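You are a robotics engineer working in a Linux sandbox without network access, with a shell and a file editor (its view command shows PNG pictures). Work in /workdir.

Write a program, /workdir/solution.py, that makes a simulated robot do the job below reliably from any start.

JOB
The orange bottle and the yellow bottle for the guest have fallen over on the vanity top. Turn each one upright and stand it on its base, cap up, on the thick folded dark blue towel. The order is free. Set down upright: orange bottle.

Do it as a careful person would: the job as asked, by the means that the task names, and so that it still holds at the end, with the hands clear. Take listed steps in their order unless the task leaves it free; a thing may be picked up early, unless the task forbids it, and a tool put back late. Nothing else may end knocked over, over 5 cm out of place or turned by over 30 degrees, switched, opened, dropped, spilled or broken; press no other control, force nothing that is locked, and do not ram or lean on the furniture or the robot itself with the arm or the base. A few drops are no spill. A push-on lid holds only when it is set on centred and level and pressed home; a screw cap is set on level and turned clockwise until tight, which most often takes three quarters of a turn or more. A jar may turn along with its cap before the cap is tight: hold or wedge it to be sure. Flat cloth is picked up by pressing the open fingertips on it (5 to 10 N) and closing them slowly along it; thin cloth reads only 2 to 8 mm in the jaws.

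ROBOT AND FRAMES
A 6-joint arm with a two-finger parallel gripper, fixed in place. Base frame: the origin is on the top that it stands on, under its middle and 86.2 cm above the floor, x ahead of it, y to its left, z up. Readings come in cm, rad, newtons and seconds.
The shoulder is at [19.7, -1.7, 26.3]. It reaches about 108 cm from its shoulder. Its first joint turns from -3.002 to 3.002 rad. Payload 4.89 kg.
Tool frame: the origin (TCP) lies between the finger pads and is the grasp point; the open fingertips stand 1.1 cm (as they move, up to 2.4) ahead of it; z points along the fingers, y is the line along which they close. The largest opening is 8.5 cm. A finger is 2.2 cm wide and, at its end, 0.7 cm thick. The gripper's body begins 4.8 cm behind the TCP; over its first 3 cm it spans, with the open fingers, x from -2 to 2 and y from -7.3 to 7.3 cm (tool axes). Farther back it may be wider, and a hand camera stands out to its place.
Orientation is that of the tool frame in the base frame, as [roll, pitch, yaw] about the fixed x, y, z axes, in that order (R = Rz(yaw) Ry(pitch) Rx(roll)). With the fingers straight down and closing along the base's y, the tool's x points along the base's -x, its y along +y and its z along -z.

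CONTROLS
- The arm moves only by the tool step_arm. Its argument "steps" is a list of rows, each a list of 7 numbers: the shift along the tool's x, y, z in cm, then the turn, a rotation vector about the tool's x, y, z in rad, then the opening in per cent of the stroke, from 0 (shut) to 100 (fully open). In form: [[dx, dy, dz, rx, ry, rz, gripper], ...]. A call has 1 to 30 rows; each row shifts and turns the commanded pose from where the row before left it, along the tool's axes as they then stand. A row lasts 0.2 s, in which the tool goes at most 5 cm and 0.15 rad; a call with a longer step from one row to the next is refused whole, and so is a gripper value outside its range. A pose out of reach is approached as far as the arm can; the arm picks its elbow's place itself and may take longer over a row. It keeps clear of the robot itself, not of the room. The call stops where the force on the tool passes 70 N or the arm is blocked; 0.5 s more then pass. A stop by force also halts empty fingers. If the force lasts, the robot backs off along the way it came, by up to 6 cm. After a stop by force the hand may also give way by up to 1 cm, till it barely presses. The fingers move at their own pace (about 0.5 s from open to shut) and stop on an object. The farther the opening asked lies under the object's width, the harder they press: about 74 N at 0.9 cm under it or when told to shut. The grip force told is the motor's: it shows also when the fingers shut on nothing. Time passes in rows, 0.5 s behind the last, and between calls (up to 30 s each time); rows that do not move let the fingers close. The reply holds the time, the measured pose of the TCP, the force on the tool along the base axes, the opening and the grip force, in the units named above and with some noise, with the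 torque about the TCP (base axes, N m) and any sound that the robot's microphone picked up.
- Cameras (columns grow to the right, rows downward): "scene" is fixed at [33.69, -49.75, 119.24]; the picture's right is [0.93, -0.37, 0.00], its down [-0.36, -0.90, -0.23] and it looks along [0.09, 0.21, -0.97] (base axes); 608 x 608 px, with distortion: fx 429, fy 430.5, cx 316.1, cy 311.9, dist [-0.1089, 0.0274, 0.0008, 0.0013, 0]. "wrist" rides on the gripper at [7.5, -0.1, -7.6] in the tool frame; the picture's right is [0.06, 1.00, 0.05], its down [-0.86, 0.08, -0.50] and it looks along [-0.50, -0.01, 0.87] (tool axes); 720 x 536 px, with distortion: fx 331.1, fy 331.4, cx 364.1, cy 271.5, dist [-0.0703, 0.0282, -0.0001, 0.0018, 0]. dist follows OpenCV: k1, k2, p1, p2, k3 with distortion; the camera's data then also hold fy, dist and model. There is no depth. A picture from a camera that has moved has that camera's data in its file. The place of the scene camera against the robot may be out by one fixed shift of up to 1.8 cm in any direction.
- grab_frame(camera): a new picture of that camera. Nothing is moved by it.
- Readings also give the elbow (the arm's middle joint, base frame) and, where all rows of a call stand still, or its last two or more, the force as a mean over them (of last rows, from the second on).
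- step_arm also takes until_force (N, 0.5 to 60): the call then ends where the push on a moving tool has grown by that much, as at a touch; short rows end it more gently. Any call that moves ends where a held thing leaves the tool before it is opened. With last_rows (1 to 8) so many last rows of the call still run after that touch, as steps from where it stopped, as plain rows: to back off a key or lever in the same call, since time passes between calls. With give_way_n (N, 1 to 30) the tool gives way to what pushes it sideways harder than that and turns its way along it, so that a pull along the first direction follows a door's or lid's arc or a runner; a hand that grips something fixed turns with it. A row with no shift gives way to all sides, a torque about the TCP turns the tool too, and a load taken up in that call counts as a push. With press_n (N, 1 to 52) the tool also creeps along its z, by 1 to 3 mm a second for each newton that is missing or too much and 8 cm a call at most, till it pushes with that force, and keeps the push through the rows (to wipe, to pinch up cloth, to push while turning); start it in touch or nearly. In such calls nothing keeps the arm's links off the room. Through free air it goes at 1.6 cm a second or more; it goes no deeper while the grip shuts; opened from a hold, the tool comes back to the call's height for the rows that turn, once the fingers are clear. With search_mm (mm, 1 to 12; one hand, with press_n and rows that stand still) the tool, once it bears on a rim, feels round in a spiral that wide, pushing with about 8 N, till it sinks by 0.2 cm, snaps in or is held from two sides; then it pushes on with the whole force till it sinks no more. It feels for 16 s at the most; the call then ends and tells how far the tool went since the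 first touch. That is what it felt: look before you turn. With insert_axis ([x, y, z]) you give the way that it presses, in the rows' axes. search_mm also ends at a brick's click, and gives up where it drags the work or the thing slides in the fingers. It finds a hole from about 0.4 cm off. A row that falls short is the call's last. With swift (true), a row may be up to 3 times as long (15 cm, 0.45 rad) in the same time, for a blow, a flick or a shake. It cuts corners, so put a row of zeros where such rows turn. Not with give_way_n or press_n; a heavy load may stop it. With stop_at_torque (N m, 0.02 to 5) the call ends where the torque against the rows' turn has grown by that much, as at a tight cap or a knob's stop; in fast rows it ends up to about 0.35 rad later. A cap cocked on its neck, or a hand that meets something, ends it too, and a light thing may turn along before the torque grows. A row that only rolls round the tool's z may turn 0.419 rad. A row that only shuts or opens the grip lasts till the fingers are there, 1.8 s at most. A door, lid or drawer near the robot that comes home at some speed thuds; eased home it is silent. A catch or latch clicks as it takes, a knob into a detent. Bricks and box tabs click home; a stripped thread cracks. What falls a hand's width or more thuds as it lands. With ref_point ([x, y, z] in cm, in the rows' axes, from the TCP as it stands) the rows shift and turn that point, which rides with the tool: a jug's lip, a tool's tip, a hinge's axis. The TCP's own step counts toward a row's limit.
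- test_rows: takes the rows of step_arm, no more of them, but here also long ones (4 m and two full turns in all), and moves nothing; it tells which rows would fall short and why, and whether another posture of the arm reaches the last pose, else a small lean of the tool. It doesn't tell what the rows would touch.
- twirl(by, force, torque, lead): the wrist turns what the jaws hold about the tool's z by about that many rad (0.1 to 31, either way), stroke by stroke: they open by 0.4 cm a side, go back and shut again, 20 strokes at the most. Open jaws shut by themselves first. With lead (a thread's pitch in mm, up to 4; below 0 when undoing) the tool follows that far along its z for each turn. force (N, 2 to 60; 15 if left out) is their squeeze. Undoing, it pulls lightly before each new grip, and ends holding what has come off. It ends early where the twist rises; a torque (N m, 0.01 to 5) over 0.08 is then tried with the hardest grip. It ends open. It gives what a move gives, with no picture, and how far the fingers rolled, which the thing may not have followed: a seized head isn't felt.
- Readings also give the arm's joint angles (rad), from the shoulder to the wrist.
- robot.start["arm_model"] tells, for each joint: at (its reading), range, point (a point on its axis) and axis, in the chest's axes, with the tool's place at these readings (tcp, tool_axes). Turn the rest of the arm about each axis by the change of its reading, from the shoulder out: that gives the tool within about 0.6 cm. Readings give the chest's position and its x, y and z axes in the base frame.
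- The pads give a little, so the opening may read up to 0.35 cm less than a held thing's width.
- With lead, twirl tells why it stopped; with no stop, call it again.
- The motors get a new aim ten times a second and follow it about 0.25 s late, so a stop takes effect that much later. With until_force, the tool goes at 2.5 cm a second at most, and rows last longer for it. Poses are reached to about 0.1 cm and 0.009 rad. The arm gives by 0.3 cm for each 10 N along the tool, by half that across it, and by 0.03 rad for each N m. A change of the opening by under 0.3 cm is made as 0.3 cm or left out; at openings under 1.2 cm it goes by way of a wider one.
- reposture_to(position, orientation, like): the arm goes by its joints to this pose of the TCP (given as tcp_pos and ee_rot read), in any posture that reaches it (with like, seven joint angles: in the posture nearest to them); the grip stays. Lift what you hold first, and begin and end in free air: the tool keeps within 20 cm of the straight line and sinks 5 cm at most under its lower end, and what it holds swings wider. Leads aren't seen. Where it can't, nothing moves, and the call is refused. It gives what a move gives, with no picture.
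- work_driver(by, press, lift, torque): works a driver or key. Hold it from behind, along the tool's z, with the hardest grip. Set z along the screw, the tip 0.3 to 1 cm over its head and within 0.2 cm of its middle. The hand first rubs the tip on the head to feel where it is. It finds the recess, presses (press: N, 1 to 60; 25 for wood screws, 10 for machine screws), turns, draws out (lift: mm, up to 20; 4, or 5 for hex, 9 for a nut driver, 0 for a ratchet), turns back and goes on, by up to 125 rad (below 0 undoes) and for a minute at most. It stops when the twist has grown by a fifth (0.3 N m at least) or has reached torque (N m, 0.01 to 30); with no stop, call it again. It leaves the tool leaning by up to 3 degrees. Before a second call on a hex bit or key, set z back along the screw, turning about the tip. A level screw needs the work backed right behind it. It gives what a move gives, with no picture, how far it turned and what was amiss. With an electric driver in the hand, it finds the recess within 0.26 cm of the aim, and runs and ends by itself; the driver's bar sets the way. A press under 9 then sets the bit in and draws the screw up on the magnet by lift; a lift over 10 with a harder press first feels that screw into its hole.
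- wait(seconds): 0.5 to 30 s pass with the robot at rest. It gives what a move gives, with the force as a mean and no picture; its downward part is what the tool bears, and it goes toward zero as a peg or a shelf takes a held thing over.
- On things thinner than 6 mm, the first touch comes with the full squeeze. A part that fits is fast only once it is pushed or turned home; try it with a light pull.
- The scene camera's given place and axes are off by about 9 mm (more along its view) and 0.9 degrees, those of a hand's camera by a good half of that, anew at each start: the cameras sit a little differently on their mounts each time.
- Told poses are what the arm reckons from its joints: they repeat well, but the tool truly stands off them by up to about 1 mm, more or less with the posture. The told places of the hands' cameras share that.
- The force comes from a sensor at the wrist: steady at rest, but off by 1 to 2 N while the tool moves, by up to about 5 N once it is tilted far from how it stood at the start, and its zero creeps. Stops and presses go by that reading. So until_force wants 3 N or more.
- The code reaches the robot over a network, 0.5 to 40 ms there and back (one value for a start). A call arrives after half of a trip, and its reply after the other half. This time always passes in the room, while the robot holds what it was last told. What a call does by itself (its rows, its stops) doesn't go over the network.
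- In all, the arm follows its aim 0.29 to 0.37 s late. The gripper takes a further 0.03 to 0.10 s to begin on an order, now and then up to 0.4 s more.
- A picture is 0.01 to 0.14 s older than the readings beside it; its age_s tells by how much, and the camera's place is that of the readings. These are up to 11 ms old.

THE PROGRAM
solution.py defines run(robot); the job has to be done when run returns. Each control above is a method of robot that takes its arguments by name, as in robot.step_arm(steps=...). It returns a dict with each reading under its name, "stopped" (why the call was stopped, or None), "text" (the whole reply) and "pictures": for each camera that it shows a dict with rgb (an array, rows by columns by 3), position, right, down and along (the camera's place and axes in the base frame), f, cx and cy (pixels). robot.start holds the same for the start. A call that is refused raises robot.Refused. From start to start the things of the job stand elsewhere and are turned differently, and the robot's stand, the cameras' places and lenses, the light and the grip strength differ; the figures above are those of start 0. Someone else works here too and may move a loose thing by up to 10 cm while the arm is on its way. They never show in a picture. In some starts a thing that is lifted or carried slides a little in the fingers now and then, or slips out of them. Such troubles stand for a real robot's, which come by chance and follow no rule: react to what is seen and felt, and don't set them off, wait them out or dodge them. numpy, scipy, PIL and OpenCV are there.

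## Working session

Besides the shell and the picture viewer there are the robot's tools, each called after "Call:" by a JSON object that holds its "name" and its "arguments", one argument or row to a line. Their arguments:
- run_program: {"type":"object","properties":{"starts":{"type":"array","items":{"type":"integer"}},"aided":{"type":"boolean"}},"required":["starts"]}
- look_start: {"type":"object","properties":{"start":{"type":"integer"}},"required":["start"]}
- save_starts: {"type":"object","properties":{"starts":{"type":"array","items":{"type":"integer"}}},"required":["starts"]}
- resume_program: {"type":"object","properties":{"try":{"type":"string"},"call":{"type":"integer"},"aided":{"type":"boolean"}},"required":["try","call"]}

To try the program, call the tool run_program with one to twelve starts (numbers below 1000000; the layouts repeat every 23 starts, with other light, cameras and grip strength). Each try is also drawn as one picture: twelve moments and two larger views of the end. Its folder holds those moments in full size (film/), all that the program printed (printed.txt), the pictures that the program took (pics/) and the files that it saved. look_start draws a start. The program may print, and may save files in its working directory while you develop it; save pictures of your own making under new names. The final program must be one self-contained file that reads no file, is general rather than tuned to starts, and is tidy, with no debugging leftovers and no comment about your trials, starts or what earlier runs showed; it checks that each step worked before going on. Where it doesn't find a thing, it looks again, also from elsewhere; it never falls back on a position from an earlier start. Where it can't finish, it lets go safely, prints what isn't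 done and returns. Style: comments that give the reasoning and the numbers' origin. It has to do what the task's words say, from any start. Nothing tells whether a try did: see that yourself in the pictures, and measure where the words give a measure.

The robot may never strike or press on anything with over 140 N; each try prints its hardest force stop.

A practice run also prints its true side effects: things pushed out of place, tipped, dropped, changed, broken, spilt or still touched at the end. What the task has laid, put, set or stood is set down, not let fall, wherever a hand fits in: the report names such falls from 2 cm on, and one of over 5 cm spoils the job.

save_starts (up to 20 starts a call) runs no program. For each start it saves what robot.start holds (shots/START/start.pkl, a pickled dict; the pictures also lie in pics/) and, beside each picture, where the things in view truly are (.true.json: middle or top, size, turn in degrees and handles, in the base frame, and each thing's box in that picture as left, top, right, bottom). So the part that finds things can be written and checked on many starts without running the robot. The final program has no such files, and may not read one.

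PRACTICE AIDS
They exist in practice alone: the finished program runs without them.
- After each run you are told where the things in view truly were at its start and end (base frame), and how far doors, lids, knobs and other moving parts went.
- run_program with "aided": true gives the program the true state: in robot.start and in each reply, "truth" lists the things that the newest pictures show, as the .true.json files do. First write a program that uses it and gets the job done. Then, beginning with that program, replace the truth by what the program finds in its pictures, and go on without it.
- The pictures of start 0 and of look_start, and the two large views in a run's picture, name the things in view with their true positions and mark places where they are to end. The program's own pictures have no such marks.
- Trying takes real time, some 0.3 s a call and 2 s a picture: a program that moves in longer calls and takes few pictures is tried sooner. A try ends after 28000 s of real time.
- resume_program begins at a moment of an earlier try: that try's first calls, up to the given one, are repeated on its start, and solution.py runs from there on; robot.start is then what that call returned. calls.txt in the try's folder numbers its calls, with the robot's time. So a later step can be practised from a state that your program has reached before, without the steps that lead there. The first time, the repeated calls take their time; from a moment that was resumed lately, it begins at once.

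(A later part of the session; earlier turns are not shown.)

```bash
cd /workdir && cat src/a_geo.py src/f_arm.py src/d_room.py
```

```text
"""Stand the orange and the yellow bottle upright on the folded dark blue towel.

The hand camera surveys the vanity top. The survey pictures calibrate that
camera, give a height map of whatever stands about, and show the towel and the
bottles, whose outlines are fitted with a shape model. Each bottle, lying or
standing, is then gripped, turned upright, pressed into the soft towel to make
itself a seat, and let go. Every step is checked by grip, force or picture, and
a bottle that has moved, slipped or leans is looked for and taken again.

Lengths are in cm, angles in rad, forces in N; places are in the base frame.
"""
import contextlib
import copy
import itertools
from dataclasses import dataclass

import cv2
import numpy as np
from scipy import ndimage
from scipy.interpolate import PchipInterpolator
from scipy.optimize import least_squares
from scipy.spatial import cKDTree
from scipy.spatial.distance import cdist
from scipy.spatial.transform import Rotation

UP = np.array([0.0, 0.0, 1.0])
DEG = np.pi / 180
OPEN = 8.5  # the gripper's largest opening


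# ---------------------------------------------------------------- geometry

def unit(v):
    v = np.asarray(v, float)
    return v / np.maximum(np.linalg.norm(v, axis=-1, keepdims=True), 1e-12)


def level(v):
    """The horizontal part of a vector."""
    return np.asarray(v, float) * [1, 1, 0]


def heading(angle):
    return np.stack([np.cos(angle), np.sin(angle), np.zeros_like(angle)], axis=-1)


def turn(rotvec):
    return Rotation.from_rotvec(np.array(rotvec, float)).as_matrix()


def turn_vector(matrix):
    return Rotation.from_matrix(np.array(matrix)).as_rotvec()


def turn_between(a, b):
    """The smallest rotation vector that takes direction a to direction b."""
    axis = np.cross(a, b)
    return unit(axis) * np.arctan2(np.linalg.norm(axis), a @ b)


def axes_from(z, x_hint):
    z = unit(z)
    x = unit(x_hint - z * (z @ x_hint))
    return np.column_stack([x, np.cross(z, x), z])


def grid_of(*ranges):
    return np.stack(np.meshgrid(*ranges, indexing="ij"), axis=-1).astype(float)


class Pose:
    """A place p and axes R (as columns), or an array of such."""

    def __init__(self, p, R):
        shape = np.broadcast_shapes(np.shape(p)[:-1], np.shape(R)[:-2])
        self.p = np.broadcast_to(np.asarray(p, float), shape + (3,))
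        self.R = np.broadcast_to(np.asarray(R, float), shape + (3, 3))

    @staticmethod
    def join(poses):
        return Pose(np.concatenate([pose.p.reshape(-1, 3) for pose in poses]),
                    np.concatenate([pose.R.reshape(-1, 3, 3) for pose in poses]))

    def __len__(self):
        return len(self.p)

    def __getitem__(self, k):
        return Pose(self.p[k], self.R[k])

    def __matmul__(self, other):
        return Pose(self.p + (self.R @ other.p[..., None])[..., 0], self.R @ other.R)

    def inverse(self):
        back = np.swapaxes(self.R, -1, -2)
        return Pose(-(back @ self.p[..., None])[..., 0], back)

    def apply(self, points):
        return points @ np.swapaxes(self.R, -1, -2) + (self.p if self.p.ndim == 1 else self.p[:, None])

    def shifted(self, by):
        return Pose(self.p + by, self.R)

    def backed(self, by):
        return self.shifted(-by * self.R[..., 2])

    def off(self, other):
        """Distance and angle to another pose."""
        return np.linalg.norm(other.p - self.p), np.linalg.norm(turn_vector(self.R.T @ other.R))


# -------------------------------------------------------------- kinematics

# Link sizes as robot.start["arm_model"] gives them.
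HUB = np.array([6.0, 0.0, 26.3])  # where the first two joint axes cross
UPPER_ARM, FOREARM, WRIST_SIDE, WRIST_LINK, TOOL_LENGTH = 42.5, 39.2, 13.4, 10.0, 24.2
# The six moving joints' ranges from the same model, less a margin. The fifth
# is kept positive, so that the wrist never passes through its singular pose.
JOINT_LOW = np.array([-2.94, -1.63, 0.12, -1.12, 0.15, -3.03])
JOINT_HIGH = np.array([2.94, 1.93, 2.83, 4.73, 2.94, 3.03])


def joints_for(poses, spare=0.0):
    """Joint angles (elbow up) for each tool pose; NaN where a joint has not that much of its range to spare."""
    p, R = poses.p.reshape(-1, 3), poses.R.reshape(-1, 3, 3)
    x, y, z = R[:, :, 0], R[:, :, 1], R[:, :, 2]
    wrist = p - TOOL_LENGTH * z - HUB
    with np.errstate(invalid="ignore"):
        q1 = np.arctan2(wrist[:, 1], wrist[:, 0]) - np.arcsin(WRIST_SIDE / np.hypot(wrist[:, 0], wrist[:, 1]))
        out = np.column_stack([np.cos(q1), np.sin(q1), 0 * q1])
        side = np.cross(UP, out)
        link = unit(np.cross(z, side))
        reach = ((wrist - WRIST_LINK * link) * out).sum(1)
        rise = wrist[:, 2] - WRIST_LINK * link[:, 2]
        bend = (reach ** 2 + rise ** 2 - UPPER_ARM ** 2 - FOREARM ** 2) / (2 * UPPER_ARM * FOREARM)
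        q3 = np.arccos(np.minimum(bend, 1))
        q2 = np.arctan2(reach, rise) - np.arctan2(FOREARM * np.sin(q3), UPPER_ARM + FOREARM * np.cos(q3))
        q4 = q2 + q3 + np.arctan2(link[:, 2], (link * out).sum(1))
        q4 = (q4 + 1.33) % (2 * np.pi) - 1.33  # wrapped in the gap of that joint's range
        q5 = np.arccos((z * side).sum(1))
        q6 = np.arctan2((link * y).sum(1), -(link * x).sum(1))
        q = np.column_stack([q1, q2, q3, q4, q5, q6])
        q[~((q > JOINT_LOW + spare) & (q < JOINT_HIGH - spare)).all(1)] = np.nan
    return q


def skeleton(q):
    """For rows of joint angles: the arm's side axis, elbow, forearm end, wrist and tool axes."""
    q1, q2, q3, q4, q5, q6 = (q[:, k, None] for k in range(6))
    out = np.cos(q1) * [1, 0, 0] + np.sin(q1) * [0, 1, 0]
    side = np.cross(UP, out)
    elbow = HUB + UPPER_ARM * (np.sin(q2) * out + np.cos(q2) * UP)
    cuff = elbow + FOREARM * (np.sin(q2 + q3) * out + np.cos(q2 + q3) * UP)
    link = np.cos(q4 - q2 - q3) * out + np.sin(q4 - q2 - q3) * UP
    wrist = cuff + WRIST_SIDE * side + WRIST_LINK * link
    z = np.sin(q5) * np.cross(side, link) + np.cos(q5) * side
    x = -np.cos(q6) * link - np.sin(q6) * np.cross(z, link)
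    return side, elbow, cuff, wrist, np.stack([x, np.cross(z, x), z], axis=2)


def poses_at(q):
    _, _, _, wrist, R = skeleton(q)
    return Pose(wrist + TOOL_LENGTH * R[:, :, 2], R)



# --------------------------------------------------------------------- arm

class Trouble(Exception):
    """A step did not work out; the job goes on from a new look."""


def rows_along(poses, opening):
    """The rows of step_arm that lead from each of these poses to the next."""
    steps = poses[:-1].inverse() @ poses[1:]
    return np.column_stack([steps.p, turn_vector(steps.R), np.full(len(steps), opening)]).tolist()


def paced(path, pace):
    """Poses along a path, at most pace cm (and a like turn of tool and joints) apart, closer at both ends."""
    steps = path[:-1].inverse() @ path[1:]
    turns = turn_vector(steps.R)
    joints = np.nan_to_num(np.abs(np.diff(joints_for(path), axis=0)).max(1))
    sizes = np.max([np.linalg.norm(steps.p, axis=1), 34 * np.linalg.norm(turns, axis=1), 25 * joints], axis=0)
    gone = np.concatenate([[0], np.cumsum(sizes + 1e-9)]) / pace
    rows = np.ones(int(np.ceil(gone[-1])))
    if pace > 1:
        rows = np.concatenate([[0.3, 0.65], rows[1:], [0.65, 0.3]])
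    at = np.interp(np.concatenate([[0], np.cumsum(rows)]) / rows.sum() * gone[-1], gone, np.arange(len(gone)))
    k = np.minimum(at.astype(int), len(steps) - 1)
    part = (at - k)[:, None]
    return path[k] @ Pose(part * steps.p[k], turn(part * turns[k]))


class Arm:
    """The robot's controls, in poses and centimetres."""

    def __init__(self, robot):
        self.robot = robot
        self.reading = robot.start
        self.opening = 100.0  # per cent, as last asked
        self.seat = Pose(np.zeros(3), np.eye(3))
        self.told_camera = self.pose.inverse() @ self.look().told

    @property
    def pose(self):
        return Pose(self.reading["tcp_pos"], Rotation.from_euler("xyz", self.reading["ee_rot"]).as_matrix())

    @property
    def width(self):
        return self.reading["gripper_width"]

    def look(self):
        view = View(self.robot.grab_frame(camera="wrist")["pictures"]["wrist"], self.pose, self.width)
        view.pose = view.told @ self.seat
        return view

    def overview(self):
        return View(self.robot.grab_frame(camera="scene")["pictures"]["scene"])

    def rest(self, seconds=0.5):
        """Stand still; gives the mean upward force on the tool."""
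        self.reading = self.robot.wait(seconds=seconds)
        return self.reading["mean force"][2]

    def grip(self, width):
        self.opening = float(np.clip(100 * width / OPEN, 0, 100))
        self.reading = self.robot.step_arm(steps=[[0, 0, 0, 0, 0, 0, self.opening]] * 3)

    def can_follow(self, poses):
        """Whether the robot itself expects to reach these poses, one after the other."""
        poses = poses[np.unique(np.linspace(0, len(poses) - 1, 28).round().astype(int))]
        try:
            reply = self.robot.test_rows(steps=rows_along(Pose.join([self.pose, poses]), self.opening))
        except self.robot.Refused:
            return False
        return "row" not in str(reply.get("would fall short"))

    def follow(self, path, pace, **guard):
        """Go along a path at pace cm a row; gives why the robot stopped, if it did."""
        rows = rows_along(paced(path, pace), self.opening)
        for k in range(0, len(rows), 30):
            try:
                self.reading = self.robot.step_arm(steps=rows[k:k + 30], **guard)
            except self.robot.Refused as refusal:
                return str(refusal)
            if self.reading["stopped"]:
                return self.reading["stopped"]
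        return None


# -------------------------------------------------------------------- room

def find_vanity(scene):
    """The vanity's frame (origin on the front edge, y toward the mirror) and the side to which its top runs on.

    The front edge is a long straight step in brightness that has the robot just
    behind it, white top on that side, and plain darker floor on the other.
    """
    grey = np.log(np.maximum(scene.balanced().min(2), 0.1))
    slopes = [cv2.Sobel(cv2.blur(grey, (3, 3)), cv2.CV_32F, 1 - k, k, scale=1 / 8) for k in (0, 1)]
    white = ((grey > -0.45) & scene.clear).view(np.uint8)
    plain = ((cv2.dilate(np.hypot(*slopes), np.ones((15, 15))) < 0.06) & (grey < -0.2) & scene.clear).view(np.uint8)
    offsets = np.arange(-35, 0, 0.25)
    lines = grid_of(np.arange(20, 115, 1.5), offsets, [0])[:, :, 0]  # nearer than 20, the robot hides the edge
    strip = grid_of(np.arange(30, 105, 3), np.arange(2, 35, 3), [0]).reshape(-1, 3)
    best = -1, None, None
    for angle, side in itertools.product(np.arange(0, 360, 0.5) * DEG, (1, -1)):
        frame = Pose(level(HUB), turn(UP * angle))
        uv, _ = scene.project(frame.apply(lines * [side, 1, 1]))
        along = side * unit(uv[-1] - uv[0])
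        gx, gy = (scene.sample(slope, uv) for slope in slopes)
        rise, askew = gx * along[:, 1] - gy * along[:, 0], np.abs(gx * along[:, 0] + gy * along[:, 1])
        hits = ndimage.minimum_filter1d(np.clip(rise - 6 * askew, 0, 0.02), 2, axis=0).sum(0)
        frame = frame.shifted(frame.R[:, 1] * offsets[hits.argmax()])
        behind, before = (scene.project(frame.apply(strip * [side, way, 1]))[0] for way in (1, -1))
        floor = (scene.sample(plain, before).sum() + 5) / (scene.sample(scene.clear.view(np.uint8), before).sum() + 10)
        score = hits.max() * scene.sample(white, behind).mean() * (0.3 + floor)
        if score > best[0]:
            best = score, frame, side
    return best[1:]


class Towel:
    """The folded towel: pose (origin in the middle of its top, x along it), half sizes and its blue's saturation."""

    THICKNESS = 5.5  # as measured by touch; a bottle sinks in by about half of that

    def __init__(self, pose, half, blue):
        self.pose, self.half, self.blue = pose, np.asarray(half), blue

    def inside(self, points):
        """How far these points are inside the towel's rim, seen from above."""
        return (self.half - np.abs(self.pose.inverse().apply(points)[..., :2])).min(-1)


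def from_above(views, cells, measure):
    """What measure(view) shows at these cells, going mostly by the views from right above them."""
    total, weight = np.zeros(cells.shape[:2]), np.full(cells.shape[:2], 1e-30)
    for view in views:
        uv, depth = view.project(cells)
        steep = view.shows(uv, depth) * unit(view.pose.p - cells)[..., 2] ** 20
        total += steep * view.sample(measure(view), uv)
        weight += steep
    return (total / weight).astype(np.float32)


def find_towel(views, cells):
    """The towel among these 0.5 cm cells at half its height, or None: the only broad patch of deep blue.

    The brush is narrow, and the face cloth is paler and cut up by white stripes.
    """
    blue = from_above(views, cells, View.blueness)
    broad = cv2.erode(cv2.blur(blue, (5, 5)), cv2.getStructuringElement(cv2.MORPH_ELLIPSE, (15, 15)), borderValue=0)
    core = np.unravel_index(broad.argmax(), broad.shape)
    if broad[core] < 0.4:
        return None
    patches, _ = ndimage.label(ndimage.binary_opening(blue > 0.8 * broad[core], np.ones((7, 7))))
    towel = cells[patches == patches[core]]
    middle, size, angle = cv2.minAreaRect(towel[:, :2].astype(np.float32))
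    if size[0] < size[1]:
        size, angle = size[::-1], angle + 90
    if not (14 < size[0] < 31 and 12 < size[1] < 22):  # it measures about 24 by 17, less what the robot's plate hides
        return None
    top = Pose([*middle, towel[0, 2] + Towel.THICKNESS / 2], turn(UP * angle * DEG))
    return Towel(top, np.array(size) / 2, broad[core])


def hand_balls(camera, width):
    """Balls (x, y, z, radius) that fill the hand and its camera, in the tool frame: fingers, palm, the rest."""
    inner, tip = width / 2, finger_tip(width)
    balls = [(x, sign * (inner + 0.45), tip - back, 0.5)
             for x in (-0.6, 0.6) for sign in (1, -1) for back in (0.45, 2.2)]
    balls += [(0, sign * (inner + 1.3), tip - 4.8, 1.4) for sign in (1, -1)]
    balls += [(0, y * (4.3 + width / 8.5), -6.6, 2.1) for y in (-1, -0.5, 0, 0.5, 1)]
    balls += [(0, 0, z, 4.0) for z in (-10.3, -14.0)]
    balls += [(-4.4, y, z, 1.5) for y in (-0.8, 0.8) for z in (-9.6, -11.6)]  # the cable box
    body = camera.backed(2.2).p
    return np.array(balls + [(*body, 2.2), (5.2, 0, body[2] - 0.5, 1.8)])


FINGER_BALLS, PALM_BALLS = 10, 5


def placed(poses, balls):
    """Balls given in a frame, as they stand at each of these poses of that frame."""
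    centres = poses.apply(balls[:, :3])
    return np.concatenate([centres, np.broadcast_to(balls[:, 3:], centres[..., :1].shape)], axis=-1)


def arm_balls(q):
    """Balls that fill the arm at rows of joint angles: shoulder and upper arm, elbow and forearm, wrist."""
    side, elbow, cuff, wrist, R = skeleton(q)
    knuckle = cuff + WRIST_SIDE * side

    def chain(a, b, count, radius):
        centres = np.linspace(a, b, count, axis=1)
        return np.concatenate([centres, np.full_like(centres[..., :1], radius)], axis=2)

    upper = [chain(HUB + 0 * side, HUB + 14.5 * side, 3, 6.3), chain(HUB + 13.8 * side, elbow + 13.8 * side, 8, 5.3)]
    fore = [chain(elbow + 14.5 * side, elbow + 2 * side, 3, 6.3), chain(elbow, cuff, 9, 4.0)]
    hand = [chain(cuff - side, knuckle, 4, 4.4), chain(knuckle - 0.25 * (wrist - knuckle), wrist, 4, 4.4),
            chain(wrist - 2.5 * R[:, :, 2], wrist + 7 * R[:, :, 2], 3, 4.4)]
    return [np.concatenate(part, axis=1) for part in (upper, fore, hand)]


def ball_gaps(a, b):
    """For each row, the smallest gap between two sets of balls."""
    square = (a[..., :3] ** 2).sum(-1)[..., None] + (b[..., :3] ** 2).sum(-1)[..., None, :]
    square = square - 2 * a[..., :3] @ np.swapaxes(b[..., :3], -1, -2)
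    return (np.sqrt(np.maximum(square, 0)) - a[..., 3, None] - b[..., None, :, 3]).min((-1, -2))


def box_gaps(balls, low, high):
    """For each row, the smallest gap between a set of balls and a box."""
    beyond = np.maximum(np.subtract(low, balls[..., :3]), balls[..., :3] - high)
    return (np.linalg.norm(np.maximum(beyond, 0), axis=-1) + np.minimum(beyond.max(-1), 0) - balls[..., 3]).min(-1)


def tightness(gap, wanted):
    """0 with the wanted gap, 1 at a touch, and steeply more for an overlap."""
    return np.maximum(1 - gap / wanted, 0) ** 2 + 8 * np.maximum(-gap, 0)


class Room:
    """What is known of the vanity and the things on it."""

    MIRROR = 55.0  # the mirror cabinet begins no nearer than this behind the front edge
    # The robot's own stand, as boxes: the plate, the pole on it with the berth that the arm gives it, the arm's foot.
    STAND = [((-12.5, -21.3, 0), (15.3, 14, 10)), ((-12, -21, 0), (-4, -13.4, 150)), ((0, -6, 0), (12, 6, 22))]

    def __init__(self, scene, camera):
        self.vanity, self.side = find_vanity(scene)
        self.camera = camera
        self.table = 0.0
        self.towel = None
        self.bottles = {}
        self.points = np.zeros((0, 3))
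        self.field = None  # for each 1 cm cell, the distance to the nearest thing
        self.bare = np.zeros((0, 4))  # places on the bare top, each with its distance to the nearest thing or edge

    def at(self, points):
        """Places given as: along the top away from the robot, behind the front edge, above the base."""
        return self.vanity.apply(np.asarray(points, float) * [self.side, 1, 1])

    def local(self, points):
        return self.vanity.inverse().apply(points) * [self.side, 1, 1]

    def sights_of(self, bottle, views):
        """The views nearest to a bottle, less what the other bottle hides of it."""
        def distance(thing, view):
            return np.linalg.norm(level(thing.middle - view.pose.p))

        return [view.without([other for other in self.bottles.values()
                              if other.shape is not bottle.shape and distance(other, view) < distance(bottle, view)])
                for view in nearest_views(views, bottle.middle, 4)]

    def take_in(self, points):
        """Part a survey's surface points into the top and what stands on it."""
        low = points[np.abs(points[:, 2]) < 2.5, 2]
        if len(low):
            self.table = np.percentile(low, 25)  # the rest are on the face cloth and the cords
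        points = points[points[:, 2] > self.table + 2]
        self.points = points[cKDTree(points).query_ball_point(points, 2.5, return_length=True) > 100]  # not stray matches

    def map(self):
        """Take the surface points that are neither towel nor bottle for the tops of things to keep clear of."""
        points = self.points
        if self.towel:
            points = points[(self.towel.inside(points) < -2) | (points[:, 2] > self.towel.pose.p[2] + 2.5)]
        for bottle in self.bottles.values():
            balls = placed(bottle.pose, bottle.balls())
            points = points[(cdist(points, balls[:, :3]) - balls[:, 3]).min(1) > 2.5]
        self.points = points
        self.corner, shape = np.array([-20, -10, 0]), (160, 80, 45)
        cells = np.round(self.local(points) - self.corner).astype(int)
        cells = cells[((cells >= 0) & (cells < shape)).all(1)]
        self.tops = np.full(shape[:2], -1)
        np.maximum.at(self.tops, tuple(cells[:, :2].T), cells[:, 2])
        self.field = ndimage.distance_transform_edt(np.arange(shape[2]) > self.tops[..., None])

    def map_bare(self, views, cells):
        """Note which of these 0.5 cm cells on the top are bare, or will be once a bottle is lifted off them."""
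        bare = from_above(views, cells, View.whiteness) > 0.6
        for bottle in self.bottles.values():
            balls = placed(bottle.pose, bottle.balls())
            if bottle.middle[2] < self.table + 0.25 * bottle.length:
                bare |= (cdist(cells.reshape(-1, 3)[:, :2], balls[:, :2]) - balls[:, 3]).min(1).reshape(bare.shape) < 2
        bare &= self.local(cells)[..., 1] > 2
        free = 0.5 * ndimage.distance_transform_edt(np.pad(bare, 1))[1:-1, 1:-1]
        spots = np.dstack([cells, free])[::4, ::4].reshape(-1, 4)
        elsewhere = cdist(self.bare[:, :3], spots[:, :3]).min(1) > 2
        self.bare = np.concatenate([self.bare[elsewhere], spots[spots[:, 3] > 4]])

    def thing_gaps(self, balls):
        if self.field is None:  # unseen so far: anything may stand there, up to the height of a spray bottle
            return (balls[..., 2] - balls[..., 3]).min(-1) - 28
        cells = np.moveaxis(self.local(balls[..., :3]) - self.corner, -1, 0)
        return (ndimage.map_coordinates(self.field, cells, order=1, cval=20) - balls[..., 3]).min(-1)

    def crowding(self, q, width, bottle=None, hold=None):
        """How tight it is for the arm at rows of joint angles.

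        The hand may touch the given bottle. With hold (the tool's pose in the bottle's frame) it carries it.
        """
        tools = poses_at(q)
        upper, fore, wrist = arm_balls(q)
        hand = placed(tools, hand_balls(self.camera, width))
        ends = hand
        if hold is not None:
            ends = np.concatenate([hand, placed(tools @ hold.inverse(), bottle.balls())], axis=1)
        moving = np.concatenate([ends, wrist, fore], axis=1)
        solid = np.concatenate([hand[:, FINGER_BALLS:], wrist], axis=1)
        local, radii = self.local(moving[..., :3]), moving[..., 3]
        gaps = [(self.thing_gaps(moving), 4.0),
                ((solid[..., 2] - solid[..., 3]).min(1) - self.table, 2.5),
                ((self.MIRROR - local[..., 1] - radii).min(1) + 2, 4.0),
                ((local[..., 0] - radii).min(1) + 22, 4.0),  # a side wall may stand right behind the robot
                (np.min([box_gaps(moving, *box) for box in self.STAND], axis=0), 2.0),
                (ball_gaps(np.concatenate([ends, wrist], axis=1), upper), 3.0),
                (ball_gaps(ends, fore), 1.5)]
        for other in self.bottles.values():
            if bottle is None or other.shape is not bottle.shape:
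                whole = np.concatenate([moving, upper], axis=1)
                gaps.append((ball_gaps(whole, placed(other.pose, other.balls())) - 0.5, 3.5))
        if self.towel:
            parts = np.concatenate([self.towel.pose.inverse().apply(moving[..., :3]), moving[..., 3:]], axis=2)
            gaps.append((box_gaps(parts, [*-self.towel.half, -20], [*self.towel.half, 0]), 5.5))
        return sum(tightness(*gap) for gap in gaps)
```

Call:
{"name": "run_program", "arguments": {
  "starts": [0,7,11,13,1,6,8,9],
  "aided": true
}}

```text
start 0: the program ran to its end; ended at 307 s after 201 calls; force stops 0; side effects: none; picture: runs/034_start0/film.png
truly, at the start (base frame, cm): shower gel bottle middle [42.6, -27.9, 3.1], turned -129.0 degrees; folded hand towel middle [17.4, -22.4, 2.3]; junior shampoo bottle middle [81.6, -48.3, 17.5], turned 136.0 degrees
truly, at the end (base frame, cm): shower gel bottle middle [20.8, -27.2, 11.6], turned 86.0 degrees; folded hand towel middle [17.4, -22.4, 2.0]; junior shampoo bottle middle [21.2, -21.2, 12.4], turned -1.0 degrees; junior shampoo bottle flip lid middle [21.2, -21.5, 22.5], turned to -0.0 degrees (shut 0.0, open 150.0); shower gel bottle flip lid middle [20.6, -26.6, 20.7], turned to -0.0 degrees (shut 0.0, open 150.0); measuring jug middle [23.0, 10.4, 7.1], turned -62.0 degrees; face cloth middle [46.3, -2.9, 0.2], its own corners [[66.5, -2.8, 0.8], [46.5, 17.0, 0.3], [26.6, -3.4, 0.1], [47.3, -22.6, 0.3]], 100% lying open
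truly, parts that move: junior shampoo bottle flip lid turns from 0 (shut) to 150 (open) degrees: -0 at the start, -0 to -0 on the way, -0 at the end; hair dryer switch slides from 0 (shut) to 18 (open) mm: -0 at the start, -0 to -0 on the way, -0 at the end; right mirror door turns from 0 (shut) to 105 (open) degrees: 0 at the start, 0 to 0 on the way, 0 at the end; shower gel bottle flip lid turns from 0 (shut) to 150 (open) degrees: 0 at the start, 0 to 0 on the way, -0 at the end; top left vanity drawer slides from 0 (shut) to 615 (open) mm: 0 at the start, 0 to 0 on the way, 0 at the end; top right vanity drawer slides from 0 (shut) to 615 (open) mm: 0 at the start, 0 to 0 on the way, 0 at the end; toothbrush button slides from 0 (shut) to 2 (open) mm: -0 at the start, -0 to -0 on the way, -0 at the end; spray bottle trigger turns from 0 (shut) to 20 (open) degrees: -0 at the start, -0 to -0 on the way, -0 at the end

start 7: the program ran to its end; ended at 1226 s after 771 calls; force stops 0; side effects: none; picture: runs/034_start7/film.png
truly, at the start (base frame, cm): shower gel bottle middle [38.8, -34.8, 1.9], turned 41.0 degrees; folded hand towel middle [14.6, -23.1, 2.4]; junior shampoo bottle middle [78.2, -54.6, 17.0], turned 131.0 degrees; face cloth middle [47.8, -8.1, 0.3], its own corners [[66.8, -9.7, 1.3], [49.7, 11.0, 0.4], [28.7, -6.9, 0.2], [47.1, -27.1, 0.4]], 100% lying open; bath salts lid middle [63.2, 6.9, 7.7], turned 152.0 degrees; measuring jug middle [27.5, 5.2, 7.0], turned -60.0 degrees; lid middle [53.2, 15.2, 4.6], turned -62.0 degrees; bath salts jar middle [63.2, 6.9, 4.1], turned 152.0 degrees; body butter jar middle [53.2, 15.2, 2.3], turned -62.0 degrees; left mirror door middle [52.3, 12.3, 62.8], turned to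 0.0 degrees (shut 0.0, open 105.0); spray bottle middle [41.7, 25.0, 13.0], turned 21.0 degrees; shower gel bottle flip lid middle [33.1, -28.2, 2.0], turned to 0.0 degrees (shut 0.0, open 150.0); wide-tooth comb middle [70.6, -13.3, 0.3], turned 133.0 degrees; teaspoon middle [74.7, -6.0, 0.6], turned 108.0 degrees; rubber duck middle [25.8, 22.8, 3.6], turned -89.0 degrees
truly, at the end (base frame, cm): shower gel bottle middle [19.8, -26.3, 11.1], turned 1.0 degrees; folded hand towel middle [14.6, -23.2, 2.0]; junior shampoo bottle middle [13.8, -26.4, 11.8], turned -90.0 degrees; junior shampoo bottle flip lid middle [13.9, -26.7, 21.5], turned to -0.0 degrees (shut 0.0, open 150.0); shower gel bottle flip lid middle [19.4, -25.1, 21.2], turned to 52.3 degrees (shut 0.0, open 150.0); lid middle [40.0, -55.6, 13.9], turned -123.0 degrees
truly, parts that move: left mirror door turns from 0 (shut) to 105 (open) degrees: 0 at the start, 0 to 0 on the way, 0 at the end; shower gel bottle flip lid turns from 0 (shut) to 150 (open) degrees: 0 at the start, 0 to 92 on the way, 52.3 at the end; right mirror door turns from 0 (shut) to 105 (open) degrees: 0 at the start, 0 to 0 on the way, 0 at the end; junior shampoo bottle flip lid turns from 0 (shut) to 150 (open) degrees: -0 at the start, -0 to -0 on the way, -0 at the end; hair dryer switch slides from 0 (shut) to 17 (open) mm: -0 at the start, -0 to -0 on the way, -0 at the end; top left vanity drawer slides from 0 (shut) to 595 (open) mm: 0 at the start, 0 to 0 on the way, 0 at the end; second left vanity drawer slides from 0 (shut) to 595 (open) mm: -0 at the start, -0 to -0 on the way, -0 at the end; toothbrush button slides from 0 (shut) to 1 (open) mm: -0 at the start, -0 to -0 on the way, -0 at the end

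start 11: the program ran to its end; ended at 372 s after 252 calls; force stops 0; side effects: none; picture: runs/034_start11/film.png
truly, at the start (base frame, cm): shower gel bottle middle [59.9, 1.9, 1.5], turned 85.0 degrees; folded hand towel middle [35.6, 0.5, 1.7]; junior shampoo bottle middle [95.4, 18.0, 18.6], turned 178.0 degrees; shower gel bottle flip lid middle [49.5, 2.8, 1.5], turned to 0.0 degrees (shut 0.0, open 150.0); toilet roll middle [65.1, 24.4, 4.4], turned 68.0 degrees
truly, at the end (base frame, cm): shower gel bottle middle [39.0, 0.9, 11.7], turned -11.0 degrees; folded hand towel middle [35.5, 0.6, 1.2]; junior shampoo bottle middle [32.6, 2.9, 12.5], turned -101.0 degrees; junior shampoo bottle flip lid middle [33.6, 4.2, 24.0], turned to -0.0 degrees (shut 0.0, open 150.0); shower gel bottle flip lid middle [38.6, 0.9, 22.2], turned to -0.0 degrees (shut 0.0, open 150.0); face cloth middle [35.7, 28.6, -0.6], its own corners [[50.8, 43.0, -0.7], [21.7, 44.3, -0.4], [20.7, 14.3, -0.6], [50.4, 14.0, -0.4]], 100% lying open; toilet roll middle [65.1, 24.4, 4.4], turned 68.0 degrees
truly, parts that move: shower gel bottle flip lid turns from 0 (shut) to 150 (open) degrees: 0 at the start, 0 to 0 on the way, -0 at the end; junior shampoo bottle flip lid turns from 0 (shut) to 150 (open) degrees: -0 at the start, -0 to -0 on the way, -0 at the end; hair dryer switch slides from 0 (shut) to 19 (open) mm: -0 at the start, -0 to -0 on the way, -0 at the end; top left vanity drawer slides from 0 (shut) to 648 (open) mm: 0 at the start, 0 to 0 on the way, 0 at the end; toothbrush button slides from 0 (shut) to 2 (open) mm: -0 at the start, -0 to -0 on the way, -0 at the end

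start 13: the program ran to its end; ended at 658 s after 425 calls; force stops 0; side effects: none; picture: runs/034_start13/film.png
truly, at the start (base frame, cm): shower gel bottle middle [58.4, 10.3, 2.5], turned 92.0 degrees; folded hand towel middle [47.8, -4.5, 1.7]; junior shampoo bottle middle [98.3, 25.2, 17.8], turned -178.0 degrees
truly, at the end (base frame, cm): shower gel bottle middle [50.5, -4.4, 11.2], turned -179.0 degrees; folded hand towel middle [47.9, -4.6, 1.0]; junior shampoo bottle middle [44.4, -3.2, 12.1], turned -89.0 degrees; junior shampoo bottle flip lid middle [47.1, -1.8, 24.5], turned to 80.3 degrees (shut 0.0, open 150.0); shower gel bottle flip lid middle [49.8, -4.1, 21.1], turned to 5.2 degrees (shut 0.0, open 150.0)
truly, parts that move: junior shampoo bottle flip lid turns from 0 (shut) to 150 (open) degrees: -0 at the start, -0 to 139.7 on the way, 80.3 at the end; hair dryer switch slides from 0 (shut) to 19 (open) mm: -0 at the start, -0 to -0 on the way, -0 at the end; shower gel bottle flip lid turns from 0 (shut) to 150 (open) degrees: 0 at the start, 0 to 5.3 on the way, 5.2 at the end; right mirror door turns from 0 (shut) to 105 (open) degrees: 0 at the start, 0 to 0 on the way, 0 at the end; toothbrush button slides from 0 (shut) to 2 (open) mm: -0 at the start, -0 to -0 on the way, -0 at the end; top left vanity drawer slides from 0 (shut) to 651 (open) mm: 0 at the start, 0 to 0 on the way, 0 at the end; second left vanity drawer slides from 0 (shut) to 651 (open) mm: -0 at the start, -0 to -0 on the way, -0 at the end

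start 1: the program ran to its end; ended at 350 s after 241 calls; force stops 0; side effects: none; picture: runs/034_start1/film.png
truly, at the start (base frame, cm): shower gel bottle middle [64.0, 16.8, 3.0], turned 104.0 degrees; folded hand towel middle [39.2, 5.9, 2.0]; junior shampoo bottle middle [98.0, 31.3, 17.5], turned -177.0 degrees; shower gel bottle flip lid middle [54.7, 14.2, 3.0], turned to 0.0 degrees (shut 0.0, open 150.0); toilet roll middle [88.4, 2.2, 4.2], turned -65.0 degrees
truly, at the end (base frame, cm): shower gel bottle middle [41.1, 3.3, 11.4], turned 132.0 degrees; folded hand towel middle [39.2, 5.9, 1.6]; junior shampoo bottle middle [37.0, 7.8, 12.2], turned 42.0 degrees; junior shampoo bottle flip lid middle [37.5, 7.2, 22.8], turned to -0.0 degrees (shut 0.0, open 150.0); shower gel bottle flip lid middle [40.8, 3.6, 21.0], turned to -0.0 degrees (shut 0.0, open 150.0); measuring jug middle [16.9, 29.7, 6.6], turned 54.0 degrees; face cloth middle [42.1, 35.7, -0.1], its own corners [[54.9, 50.4, 0.2], [28.1, 49.0, 0.0], [29.5, 21.2, -0.2], [56.9, 23.5, 0.0]], 100% lying open; spray bottle trigger middle [11.0, 47.8, 21.5], turned to -0.0 degrees (shut 0.0, open 20.0); left mirror door middle [28.7, 51.8, 62.8], turned to 0.0 degrees (shut 0.0, open 105.0)
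truly, parts that move: shower gel bottle flip lid turns from 0 (shut) to 150 (open) degrees: 0 at the start, 0 to 0 on the way, -0 at the end; junior shampoo bottle flip lid turns from 0 (shut) to 150 (open) degrees: -0 at the start, -0 to -0 on the way, -0 at the end; right mirror door turns from 0 (shut) to 105 (open) degrees: 0 at the start, 0 to 0 on the way, 0 at the end; hair dryer switch slides from 0 (shut) to 18 (open) mm: -0 at the start, -0 to -0 on the way, -0 at the end; toothbrush button slides from 0 (shut) to 1 (open) mm: -0 at the start, -0 to -0 on the way, -0 at the end; spray bottle trigger turns from 0 (shut) to 20 (open) degrees: -0 at the start, -0 to -0 on the way, -0 at the end; left mirror door turns from 0 (shut) to 105 (open) degrees: 0 at the start, 0 to 0 on the way, 0 at the end; top left vanity drawer slides from 0 (shut) to 600 (open) mm: 0 at the start, 0 to 0 on the way, 0 at the end

start 6: the program ran to its end; ended at 1094 s after 692 calls; force stops 0; side effects: none; picture: runs/034_start6/film.png
truly, at the start (base frame, cm): shower gel bottle middle [65.2, 4.6, 1.5], turned 89.0 degrees; folded hand towel middle [41.7, 2.7, 1.9]; junior shampoo bottle middle [107.8, 19.6, 17.7], turned 176.0 degrees; shower gel bottle flip lid middle [55.6, 4.8, 1.5], turned to 0.0 degrees (shut 0.0, open 150.0); face cloth middle [49.8, 31.9, -0.4], its own corners [[65.5, 45.5, 0.5], [36.6, 47.8, -0.3], [34.6, 18.5, -0.4], [63.6, 17.1, -0.2]], 100% lying open; measuring jug middle [22.6, 26.8, 6.8], turned -15.0 degrees
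truly, at the end (base frame, cm): shower gel bottle middle [79.6, 12.5, 8.4], turned 18.0 degrees; folded hand towel middle [41.6, 2.7, 1.6]; junior shampoo bottle middle [39.3, 3.5, 12.0], turned -102.0 degrees; shower gel bottle flip lid middle [79.7, 12.5, 18.0], turned to -0.0 degrees (shut 0.0, open 150.0); scrubbing brush middle [85.9, 10.4, 3.6], turned -95.0 degrees; junior shampoo bottle flip lid middle [40.4, 3.1, 22.6], turned to -0.0 degrees (shut 0.0, open 150.0); right mirror door middle [76.9, 47.7, 66.2], turned to 0.0 degrees (shut 0.0, open 105.0); wide-tooth comb middle [71.2, 45.1, -0.3], turned 177.0 degrees; face cloth middle [49.8, 31.9, -0.4], its own corners [[65.5, 45.5, 0.5], [36.6, 47.8, -0.3], [34.6, 18.5, -0.4], [63.6, 17.1, -0.2]], 100% lying open
truly, parts that move: shower gel bottle flip lid turns from 0 (shut) to 150 (open) degrees: 0 at the start, 0 to 0.1 on the way, -0 at the end; junior shampoo bottle flip lid turns from 0 (shut) to 150 (open) degrees: -0 at the start, -0 to -0 on the way, -0 at the end; right mirror door turns from 0 (shut) to 105 (open) degrees: 0 at the start, 0 to 0 on the way, 0 at the end; top left vanity drawer slides from 0 (shut) to 634 (open) mm: 0 at the start, 0 to 0 on the way, 0 at the end; second left vanity drawer slides from 0 (shut) to 634 (open) mm: -0 at the start, -0 to -0 on the way, -0 at the end; hair dryer switch slides from 0 (shut) to 19 (open) mm: -0 at the start, -0 to -0 on the way, -0 at the end; top right vanity drawer slides from 0 (shut) to 634 (open) mm: 0 at the start, 0 to 0 on the way, 0 at the end; toothbrush button slides from 0 (shut) to 2 (open) mm: -0 at the start, -0 to -0 on the way, -0 at the end
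Not done: the orange bottle was not seen to stand on the towel (the orange bottle slid in the fingers and was put back).

start 8: the program ran to its end; ended at 409 s after 272 calls; force stops 0; side effects: none; picture: runs/034_start8/film.png
truly, at the start (base frame, cm): shower gel bottle middle [54.1, 23.2, 1.8], turned -101.0 degrees; folded hand towel middle [45.7, 4.9, 1.8]; junior shampoo bottle middle [89.7, 30.2, 17.6], turned -175.0 degrees; box of gauze pads middle [82.0, -1.7, 4.6], turned 65.0 degrees
truly, at the end (base frame, cm): shower gel bottle middle [49.8, 5.0, 11.2], turned 4.0 degrees; folded hand towel middle [45.8, 4.9, 1.4]; junior shampoo bottle middle [43.9, 3.9, 12.1], turned -86.0 degrees; junior shampoo bottle flip lid middle [44.4, 2.4, 22.7], turned to -0.0 degrees (shut 0.0, open 150.0); shower gel bottle flip lid middle [49.2, 4.7, 20.8], turned to -0.0 degrees (shut 0.0, open 150.0); box of bandages middle [53.7, 38.7, 4.6], turned 87.0 degrees; face cloth middle [32.2, 32.5, -0.3], its own corners [[45.2, 48.0, 0.4], [17.2, 45.6, -0.2], [19.9, 17.2, -0.4], [47.9, 20.4, -0.2]], 100% lying open; scrubbing brush middle [71.7, 18.1, 3.5], turned -76.0 degrees; measuring jug middle [7.6, 25.0, 6.6], turned 63.0 degrees; bath salts lid middle [27.7, 53.9, 7.3], turned -166.0 degrees; wide-tooth comb middle [50.5, 48.5, -0.2], turned -172.0 degrees
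truly, parts that move: junior shampoo bottle flip lid turns from 0 (shut) to 150 (open) degrees: -0 at the start, -0 to -0 on the way, -0 at the end; shower gel bottle flip lid turns from 0 (shut) to 150 (open) degrees: 0 at the start, 0 to 0.1 on the way, -0 at the end; hair dryer switch slides from 0 (shut) to 18 (open) mm: -0 at the start, -0 to -0 on the way, -0 at the end; right mirror door turns from 0 (shut) to 105 (open) degrees: 0 at the start, 0 to 0 on the way, 0 at the end; top right vanity drawer slides from 0 (shut) to 615 (open) mm: 0 at the start, 0 to 0 on the way, 0 at the end; toothbrush button slides from 0 (shut) to 2 (open) mm: -0 at the start, -0 to -0 on the way, -0 at the end

start 9: the program ran to its end; ended at 453 s after 299 calls; force stops 0; side effects: none; picture: runs/034_start9/film.png
truly, at the start (base frame, cm): shower gel bottle middle [65.3, 10.3, 2.7], turned -90.0 degrees; folded hand towel middle [39.7, -1.8, 1.7]; junior shampoo bottle middle [102.9, 21.3, 17.9], turned 177.0 degrees; face cloth middle [44.0, 32.5, -0.5], its own corners [[59.4, 46.4, -0.7], [30.5, 48.2, -0.4], [28.9, 18.6, -0.6], [58.3, 17.8, -0.4]], 100% lying open; bath salts lid middle [43.8, 54.8, 7.5], turned 176.0 degrees; measuring jug middle [18.6, 29.4, 6.7], turned 60.0 degrees; shower gel bottle flip lid middle [55.5, 10.7, 2.7], turned to 0.0 degrees (shut 0.0, open 150.0); bath salts jar middle [43.8, 54.8, 3.6], turned 176.0 degrees; left mirror door middle [31.7, 51.2, 66.7], turned to 0.0 degrees (shut 0.0, open 105.0); teaspoon middle [55.3, 55.1, -0.1], turned -123.0 degrees; lid middle [27.2, 55.4, 4.1], turned 23.0 degrees; wide-tooth comb middle [65.4, 46.3, -0.3], turned 179.0 degrees; body butter jar middle [27.2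, 55.4, 1.7], turned 23.0 degrees
truly, at the end (base frame, cm): shower gel bottle middle [42.6, -2.8, 11.2], turned 158.0 degrees; folded hand towel middle [39.7, -1.9, 1.2]; junior shampoo bottle middle [36.9, -0.3, 12.2], turned -112.0 degrees; junior shampoo bottle flip lid middle [37.2, -1.4, 23.0], turned to -0.0 degrees (shut 0.0, open 150.0); shower gel bottle flip lid middle [42.1, -2.5, 21.1], turned to -0.0 degrees (shut 0.0, open 150.0); measuring jug middle [18.6, 29.4, 6.7], turned 60.0 degrees; face cloth middle [44.0, 32.5, -0.5], its own corners [[59.4, 46.4, -0.7], [30.5, 48.2, -0.4], [28.9, 18.6, -0.6], [58.3, 17.8, -0.4]], 100% lying open
truly, parts that move: shower gel bottle flip lid turns from 0 (shut) to 150 (open) degrees: 0 at the start, 0 to 0.1 on the way, -0 at the end; left mirror door turns from 0 (shut) to 105 (open) degrees: 0 at the start, 0 to 0 on the way, 0 at the end; junior shampoo bottle flip lid turns from 0 (shut) to 150 (open) degrees: -0 at the start, -0 to -0 on the way, -0 at the end; cream cleanser flip lid turns from 0 (shut) to 150 (open) degrees: -0 at the start, -0 to -0 on the way, -0 at the end; right mirror door turns from 0 (shut) to 105 (open) degrees: 0 at the start, 0 to 0 on the way, 0 at the end; hair dryer switch slides from 0 (shut) to 19 (open) mm: -0 at the start, -0 to -0 on the way, -0 at the end; top left vanity drawer slides from 0 (shut) to 641 (open) mm: 0 at the start, 0 to 0 on the way, 0 at the end; toothbrush button slides from 0 (shut) to 2 (open) mm: -0 at the start, -0 to -0 on the way, -0 at the end
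```

```bash
cd /workdir && cat dev/ew.py | head -60; cat dev/hook.py; python dev/ew.py 034_start6 | cut -c1-220 | head -120
```

```text
import sys,re
# very compact: true leans (wide,thin) at each trace, tilt changes, troubles
for d in sys.argv[1:]:
    out=[];last={}
    for l in open('runs/%s/log.txt'%d):
        t=l[:6].strip()
        if '    #' in l:
            cur={k:int(v) for k,v in re.findall(r' ([sj])(\d+)',l.split('q [')[1])}
            ch=['%s%d'%('OY'[k=='j'],v) for k,v in cur.items() if abs(v-last.get(k,v))>=3 and not(v>80 and last[k]>80)]
            m=re.search(r'#(\d+) (\w+) (\d+).* w (\S+)',l)
            if ch: out.append('[#%s%s w%.1f %s]'%(m[1],m[2][0],float(m[4]),' '.join(ch)))
            if 'left the' in l: out.append('LEFT')
            last.update({k:v for k,v in cur.items() if k not in last or abs(v-last[k])>=3})
        elif '!!' in l:
            m=re.search(r"!! (\S+) (.*)",l)
            if m[1].startswith(('stand','look','surv','put')): out.append('!!%s %s'%(t,m[2][8:75]))
        elif 'follow_trace' in l or 'in_hand' in l:
            m=re.search(r'true(\S+)',l);out.append(m[1] if m else '?')
        elif ' choose ' in l and 'cost' in l: out.append('\n %s '%t+re.sub(r'\s+',' ',l[l.index('cost')+5:]).split('yaw')[0])
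        elif 'DONE' in l: out.append(l.split()[1]+' OK')
        elif ' look_round ' in l and 'table' in l: out.append('LOOK')
        elif l.strip()=='None': out.append('None')
        elif 'NOTE' in l: out.append(l[l.index('NOTE')+5:].strip())
    print('==',d,' '.join(out))


# ======================= DEV HOOK =======================
import pickle, time, traceback, functools
_LOG=open('log.txt','w'); _T={}; _N=[0]; _S={'t':0,'calls':0}
np.set_printoptions(precision=2,suppress=True,linewidth=200)
def log(*a):
    _LOG.write('%6.1f '%_S['t']+' '.join('%.2f'%x if isinstance(x,(float,np.floating)) else str(x) for x in a)+'\n');_LOG.flush()
def _true(shape):
    name='shower gel bottle' if shape.colour=='orange' else 'junior shampoo bottle'
    if name not in _T or name+' flip lid' not in _T: return None
    b=_T[name];l=_T[name+' flip lid'];c=np.array(b['centre']);z=unit(np.array(l['centre'])-c)
    if b['_n']!=l['_n']: return None
    return Bottle(shape,Pose(c-z*b['size'][2]/2,axes_from(z,np.array(l['axis']))),b['size'][2])
def _f(v,d=1): return '('+','.join('%.*f'%(d,x) for x in v)+')'
def _bd(b):
    if b is None: return 'None'
    s='%s%s lean %.1f L %.1f'%(b.shape.colour[0],_f(b.middle,0),b.lean/DEG,b.length);t=_true(b.shape);R=b.pose.R
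    if t: s+=' | err%s ax%s yaw%.0f true%s L %.1f'%(_f((b.middle-t.middle)@R),_f(((b.axis-t.axis)@R)[:2]/DEG),np.degrees(np.arctan((t.pose.R[:,0]@R[:,1])/(t.pose.R[:,0]@R[:,0]))),_f((t.axis@axes_from(UP,R[:,0]+1e-6))[:2]/DEG) if t.lean<.5 else '%.0f'%(t.lean/DEG),t.length)
    else:
        t=_T.get('shower gel bottle' if b.shape.colour=='orange' else 'junior shampoo bottle')
        if t: s+=' | err%s truetilt %s'%(_f((b.middle-t['centre'])@R),t.get('tilt'))
    return s
def _hd(hold,b): return 'tilt%.1f h%.3f s%.2f cam%+.0f'%(np.degrees(np.arcsin(-hold.R[2,2])),hold.p[2]/b.length,-hold.p[:2]@unit(hold.R[:2,2]),np.sign(hold.R[2,0]))
class _Robot:
    def __init__(s,r): s.r=r;s.start=r.start;s.Refused=r.Refused;s.last=r.start
    def __getattr__(s,name):
        def f(**kw):
            r=getattr(s.r,name)(**kw);_S['calls']+=1
            if 't' in r: _S['t']=r['t']
            if 'tcp_pos' in r: s.last=r
            for t in r.get('truth') or []: _T[t['name']]=dict(t,_n=_S['calls'])
            if name=='grab_frame':
                pickle.dump(dict(r,reading={k:v for k,v in s.last.items() if k not in('pictures','truth')}),open('snap%03d.pkl'%_N[0],'wb'));log('    snap',_N[0],kw['camera']);_N[0]+=1
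            elif name=='test_rows': log('    test',r.get('would fall short'),'|',r['text'][:60])
            else: log('    #%d'%_S['calls'],name,len(kw.get('steps',[])),{k:v for k,v in kw.items() if k!='steps'} or '',r['tcp_pos'],'F',r.get('mean force',r['ft_force']),'w',r['gripper_width'],r['finger_force'],'q',np.array(r['joint angles'])[[0,1,3,4,5,6]],' '.join('%s%s'%(t['name'][0],t.get('tilt')) for t in r.get('truth') or [] if t['name'] in('shower gel bottle','junior shampoo bottle')),r['stopped'] or '',*[(k,r[k]) for k in r if 'sound' in k or 'hear' in k])
            return r
        return f
def _wrap(cls,name,after):
    f=getattr(cls,name)
    def g(self,*a,**k):
        t0=time.process_time()
        try: r=f(self,*a,**k)
        except Exception as e:
            log('!!',name,repr(e));raise
        log(name,*['(%.0fs)'%(time.process_time()-t0)]*(time.process_time()-t0>1.5),*after(self,r,*a));return r
    setattr(cls,name,g)
def _state(j):
    r=j.room;tw=r.towel
    pickle.dump(dict(seat=(j.arm.seat.p,j.arm.seat.R),vanity=(r.vanity.p,r.vanity.R),side=r.side,camera=(r.camera.p,r.camera.R),table=r.table,towel=tw and (tw.pose.p,tw.pose.R,tw.half,tw.blue),bottles=[(b.pose.p,b.pose.R,b.length) if b else None for b in map(r.bottles.get,(ORANGE,YELLOW))],bare=r.bare,points=r.points),open('room%03d.pkl'%_N[0],'wb'))
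    return ['table',r.table,'towel',tw and _f(tw.pose.p)+_f(2*tw.half),_T.get('folded hand towel',{}).get('centre'),*['\n         '+_bd(r.bottles.get(s)) for s in SHAPES]]
_wrap(Job,'survey',lambda j,r,*a:_state(j));_wrap(Job,'look_round',lambda j,r,*a:_state(j))
_wrap(Job,'choose',lambda j,r,b,*a:['cost',r[0].cost,_hd(r[0].hold,b),'w',r[0].width,'uv',j.room.towel.pose.inverse().apply(r[1].p)[:2],'yaw',np.degrees(np.arctan2(*(j.room.towel.pose.R.T@r[1].R[:,0])[1::-1]))])
_wrap(Job,'confirm',lambda j,r,*a:[_bd(r)])
_wrap(Job,'check_hold',lambda j,r,*a:['in_hand',_hd(j.load.hold,j.load.bottle),_bd(j.load.held_by(j.arm.pose))])
_wrap(Job,'close_on',lambda j,r,*a:[len(r.trace.shape.borders),_hd(r.hold,r.bottle),_bd(r.bottle)])
for _n in('stand_on_top','stand_first','stand_second','put_down','recover'): _wrap(Job,_n,lambda j,r,*a:['DONE'])
_run=run
def run(robot):
    try: _run(_Robot(robot))
    except Exception: log(traceback.format_exc());print(traceback.format_exc()[-300:])
== 034_start6 
 33.8 0.25 tilt10.0 h0.420 s0.40 cam+1 w 6.41 uv [-20.3 -1.79]  89 [#45s w6.5 O0] (-0.4,0.4) (0.0,0.8) !!87.3 'the bottle did not come down on the top') (-0.4,0.4) (0.4,0.4) [#76s w0.0 O82] LEFT put_down OK LOOK recover 
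 138.7 0.13 tilt20.0 h0.420 s0.40 cam+1 w 6.44 uv [-21.4 2.12]  90 [#104s w6.5 O2] (0.1,-1.7) (0.4,0.4) !!182.6 'the bottle did not come down on the top') (-0.0,0.8) (0.4,0.4) LEFT LEFT put_down OK LOOK recover OK 
 236.8 0.76 tilt20.0 h0.670 s-0.40 cam-1 w 4.50 uv [ 3.51 -0.17]  (-0.5,-0.1) [#170s w4.5 Y4] (-2.7,-5.0) (-2.4,-4.4) (-2.2,-5.4) LOOK stand_first OK 
 336.4 0.06 tilt10.0 h0.670 s-0.80 cam+1 w 4.12 uv [-3.31 0.11]  (0.0,0.0) !!368.3 'the orange bottle slid in the fingers and was put back') LOOK recover OK 
 388.6 0.06 tilt10.0 h0.670 s-0.80 cam+1 w 4.14 uv [-3.33 0.11]  (0.3,-0.8) !!423.2 'the orange bottle slid in the fingers and was put back') LOOK recover OK 
 443.5 0.06 tilt10.0 h0.670 s-0.80 cam+1 w 4.14 uv [-3.33 0.11]  (0.0,0.0) [#303s w0.0 O89] LEFT !!465.2 'the orange bottle has slipped out of the fingers') LOOK recover OK 
 487.6 0.14 tilt30.0 h0.420 s0.40 cam+1 w 6.47 uv [-22.56 -1.56]  92 !!521.5 'the orange bottle slid in the fingers and was put back') LOOK recover OK 
 543.6 0.13 tilt30.0 h0.420 s0.40 cam+1 w 6.45 uv [-23.27 -1.62]  LEFT !!561.0 'the orange bottle has slipped out of the fingers') LOOK recover OK 
 583.3 0.10 tilt20.0 h0.420 s0.40 cam+1 w 6.45 uv [-21.25 -1.44]  89 LEFT !!608.5 'the orange bottle has slipped out of the fingers') LOOK recover OK 
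 628.6 0.57 tilt10.0 h0.420 s0.40 cam+1 w 6.45 uv [-20.95 -3.43]  LEFT !!646.5 'the orange bottle has slipped out of the fingers') LOOK recover OK 
 668.6 0.10 tilt10.0 h0.420 s0.40 cam+1 w 6.46 uv [-20.43 2.64]  90 [#440s w6.5 O0] (0.0,0.0) (-0.4,-0.4) !!711.7 'the bottle did not come down on the top') (0.0,0.0) (-0.4,0.4) (0.5,0.4) (0.0,0.0) LEFT put_down OK LOOK 
 804.9 1.85 tilt45.0 h0.670 s0.40 cam+1 w 4.11 uv [-3.3 0.11]  (0.1,0.6) !!844.7 'the orange bottle slid in the fingers and was put back') LOOK recover OK 
 866.5 1.78 tilt45.0 h0.670 s0.40 cam+1 w 4.11 uv [-3.3 0.11]  (-0.6,0.2) !!905.6 'the orange bottle slid in the fingers and was put back') LOOK recover OK 
 927.4 1.69 tilt45.0 h0.670 s0.40 cam+1 w 4.11 uv [-3.3 0.11]  (1.9,0.0) !!960.6 'the orange bottle slid in the fingers and was put back') LOOK recover OK 
 982.0 1.60 tilt45.0 h0.670 s0.40 cam+1 w 4.11 uv [-3.3 0.11]  (-0.6,0.2) !!1017.6 'the orange bottle slid in the fingers and was put back') LOOK recover OK 
 1039.2 1.67 tilt45.0 h0.670 s0.40 cam+1 w 4.11 uv [-3.31 0.11]  (0.0,0.0) !!1072.9 'the orange bottle slid in the fingers and was put back') LOOK recover OK
```

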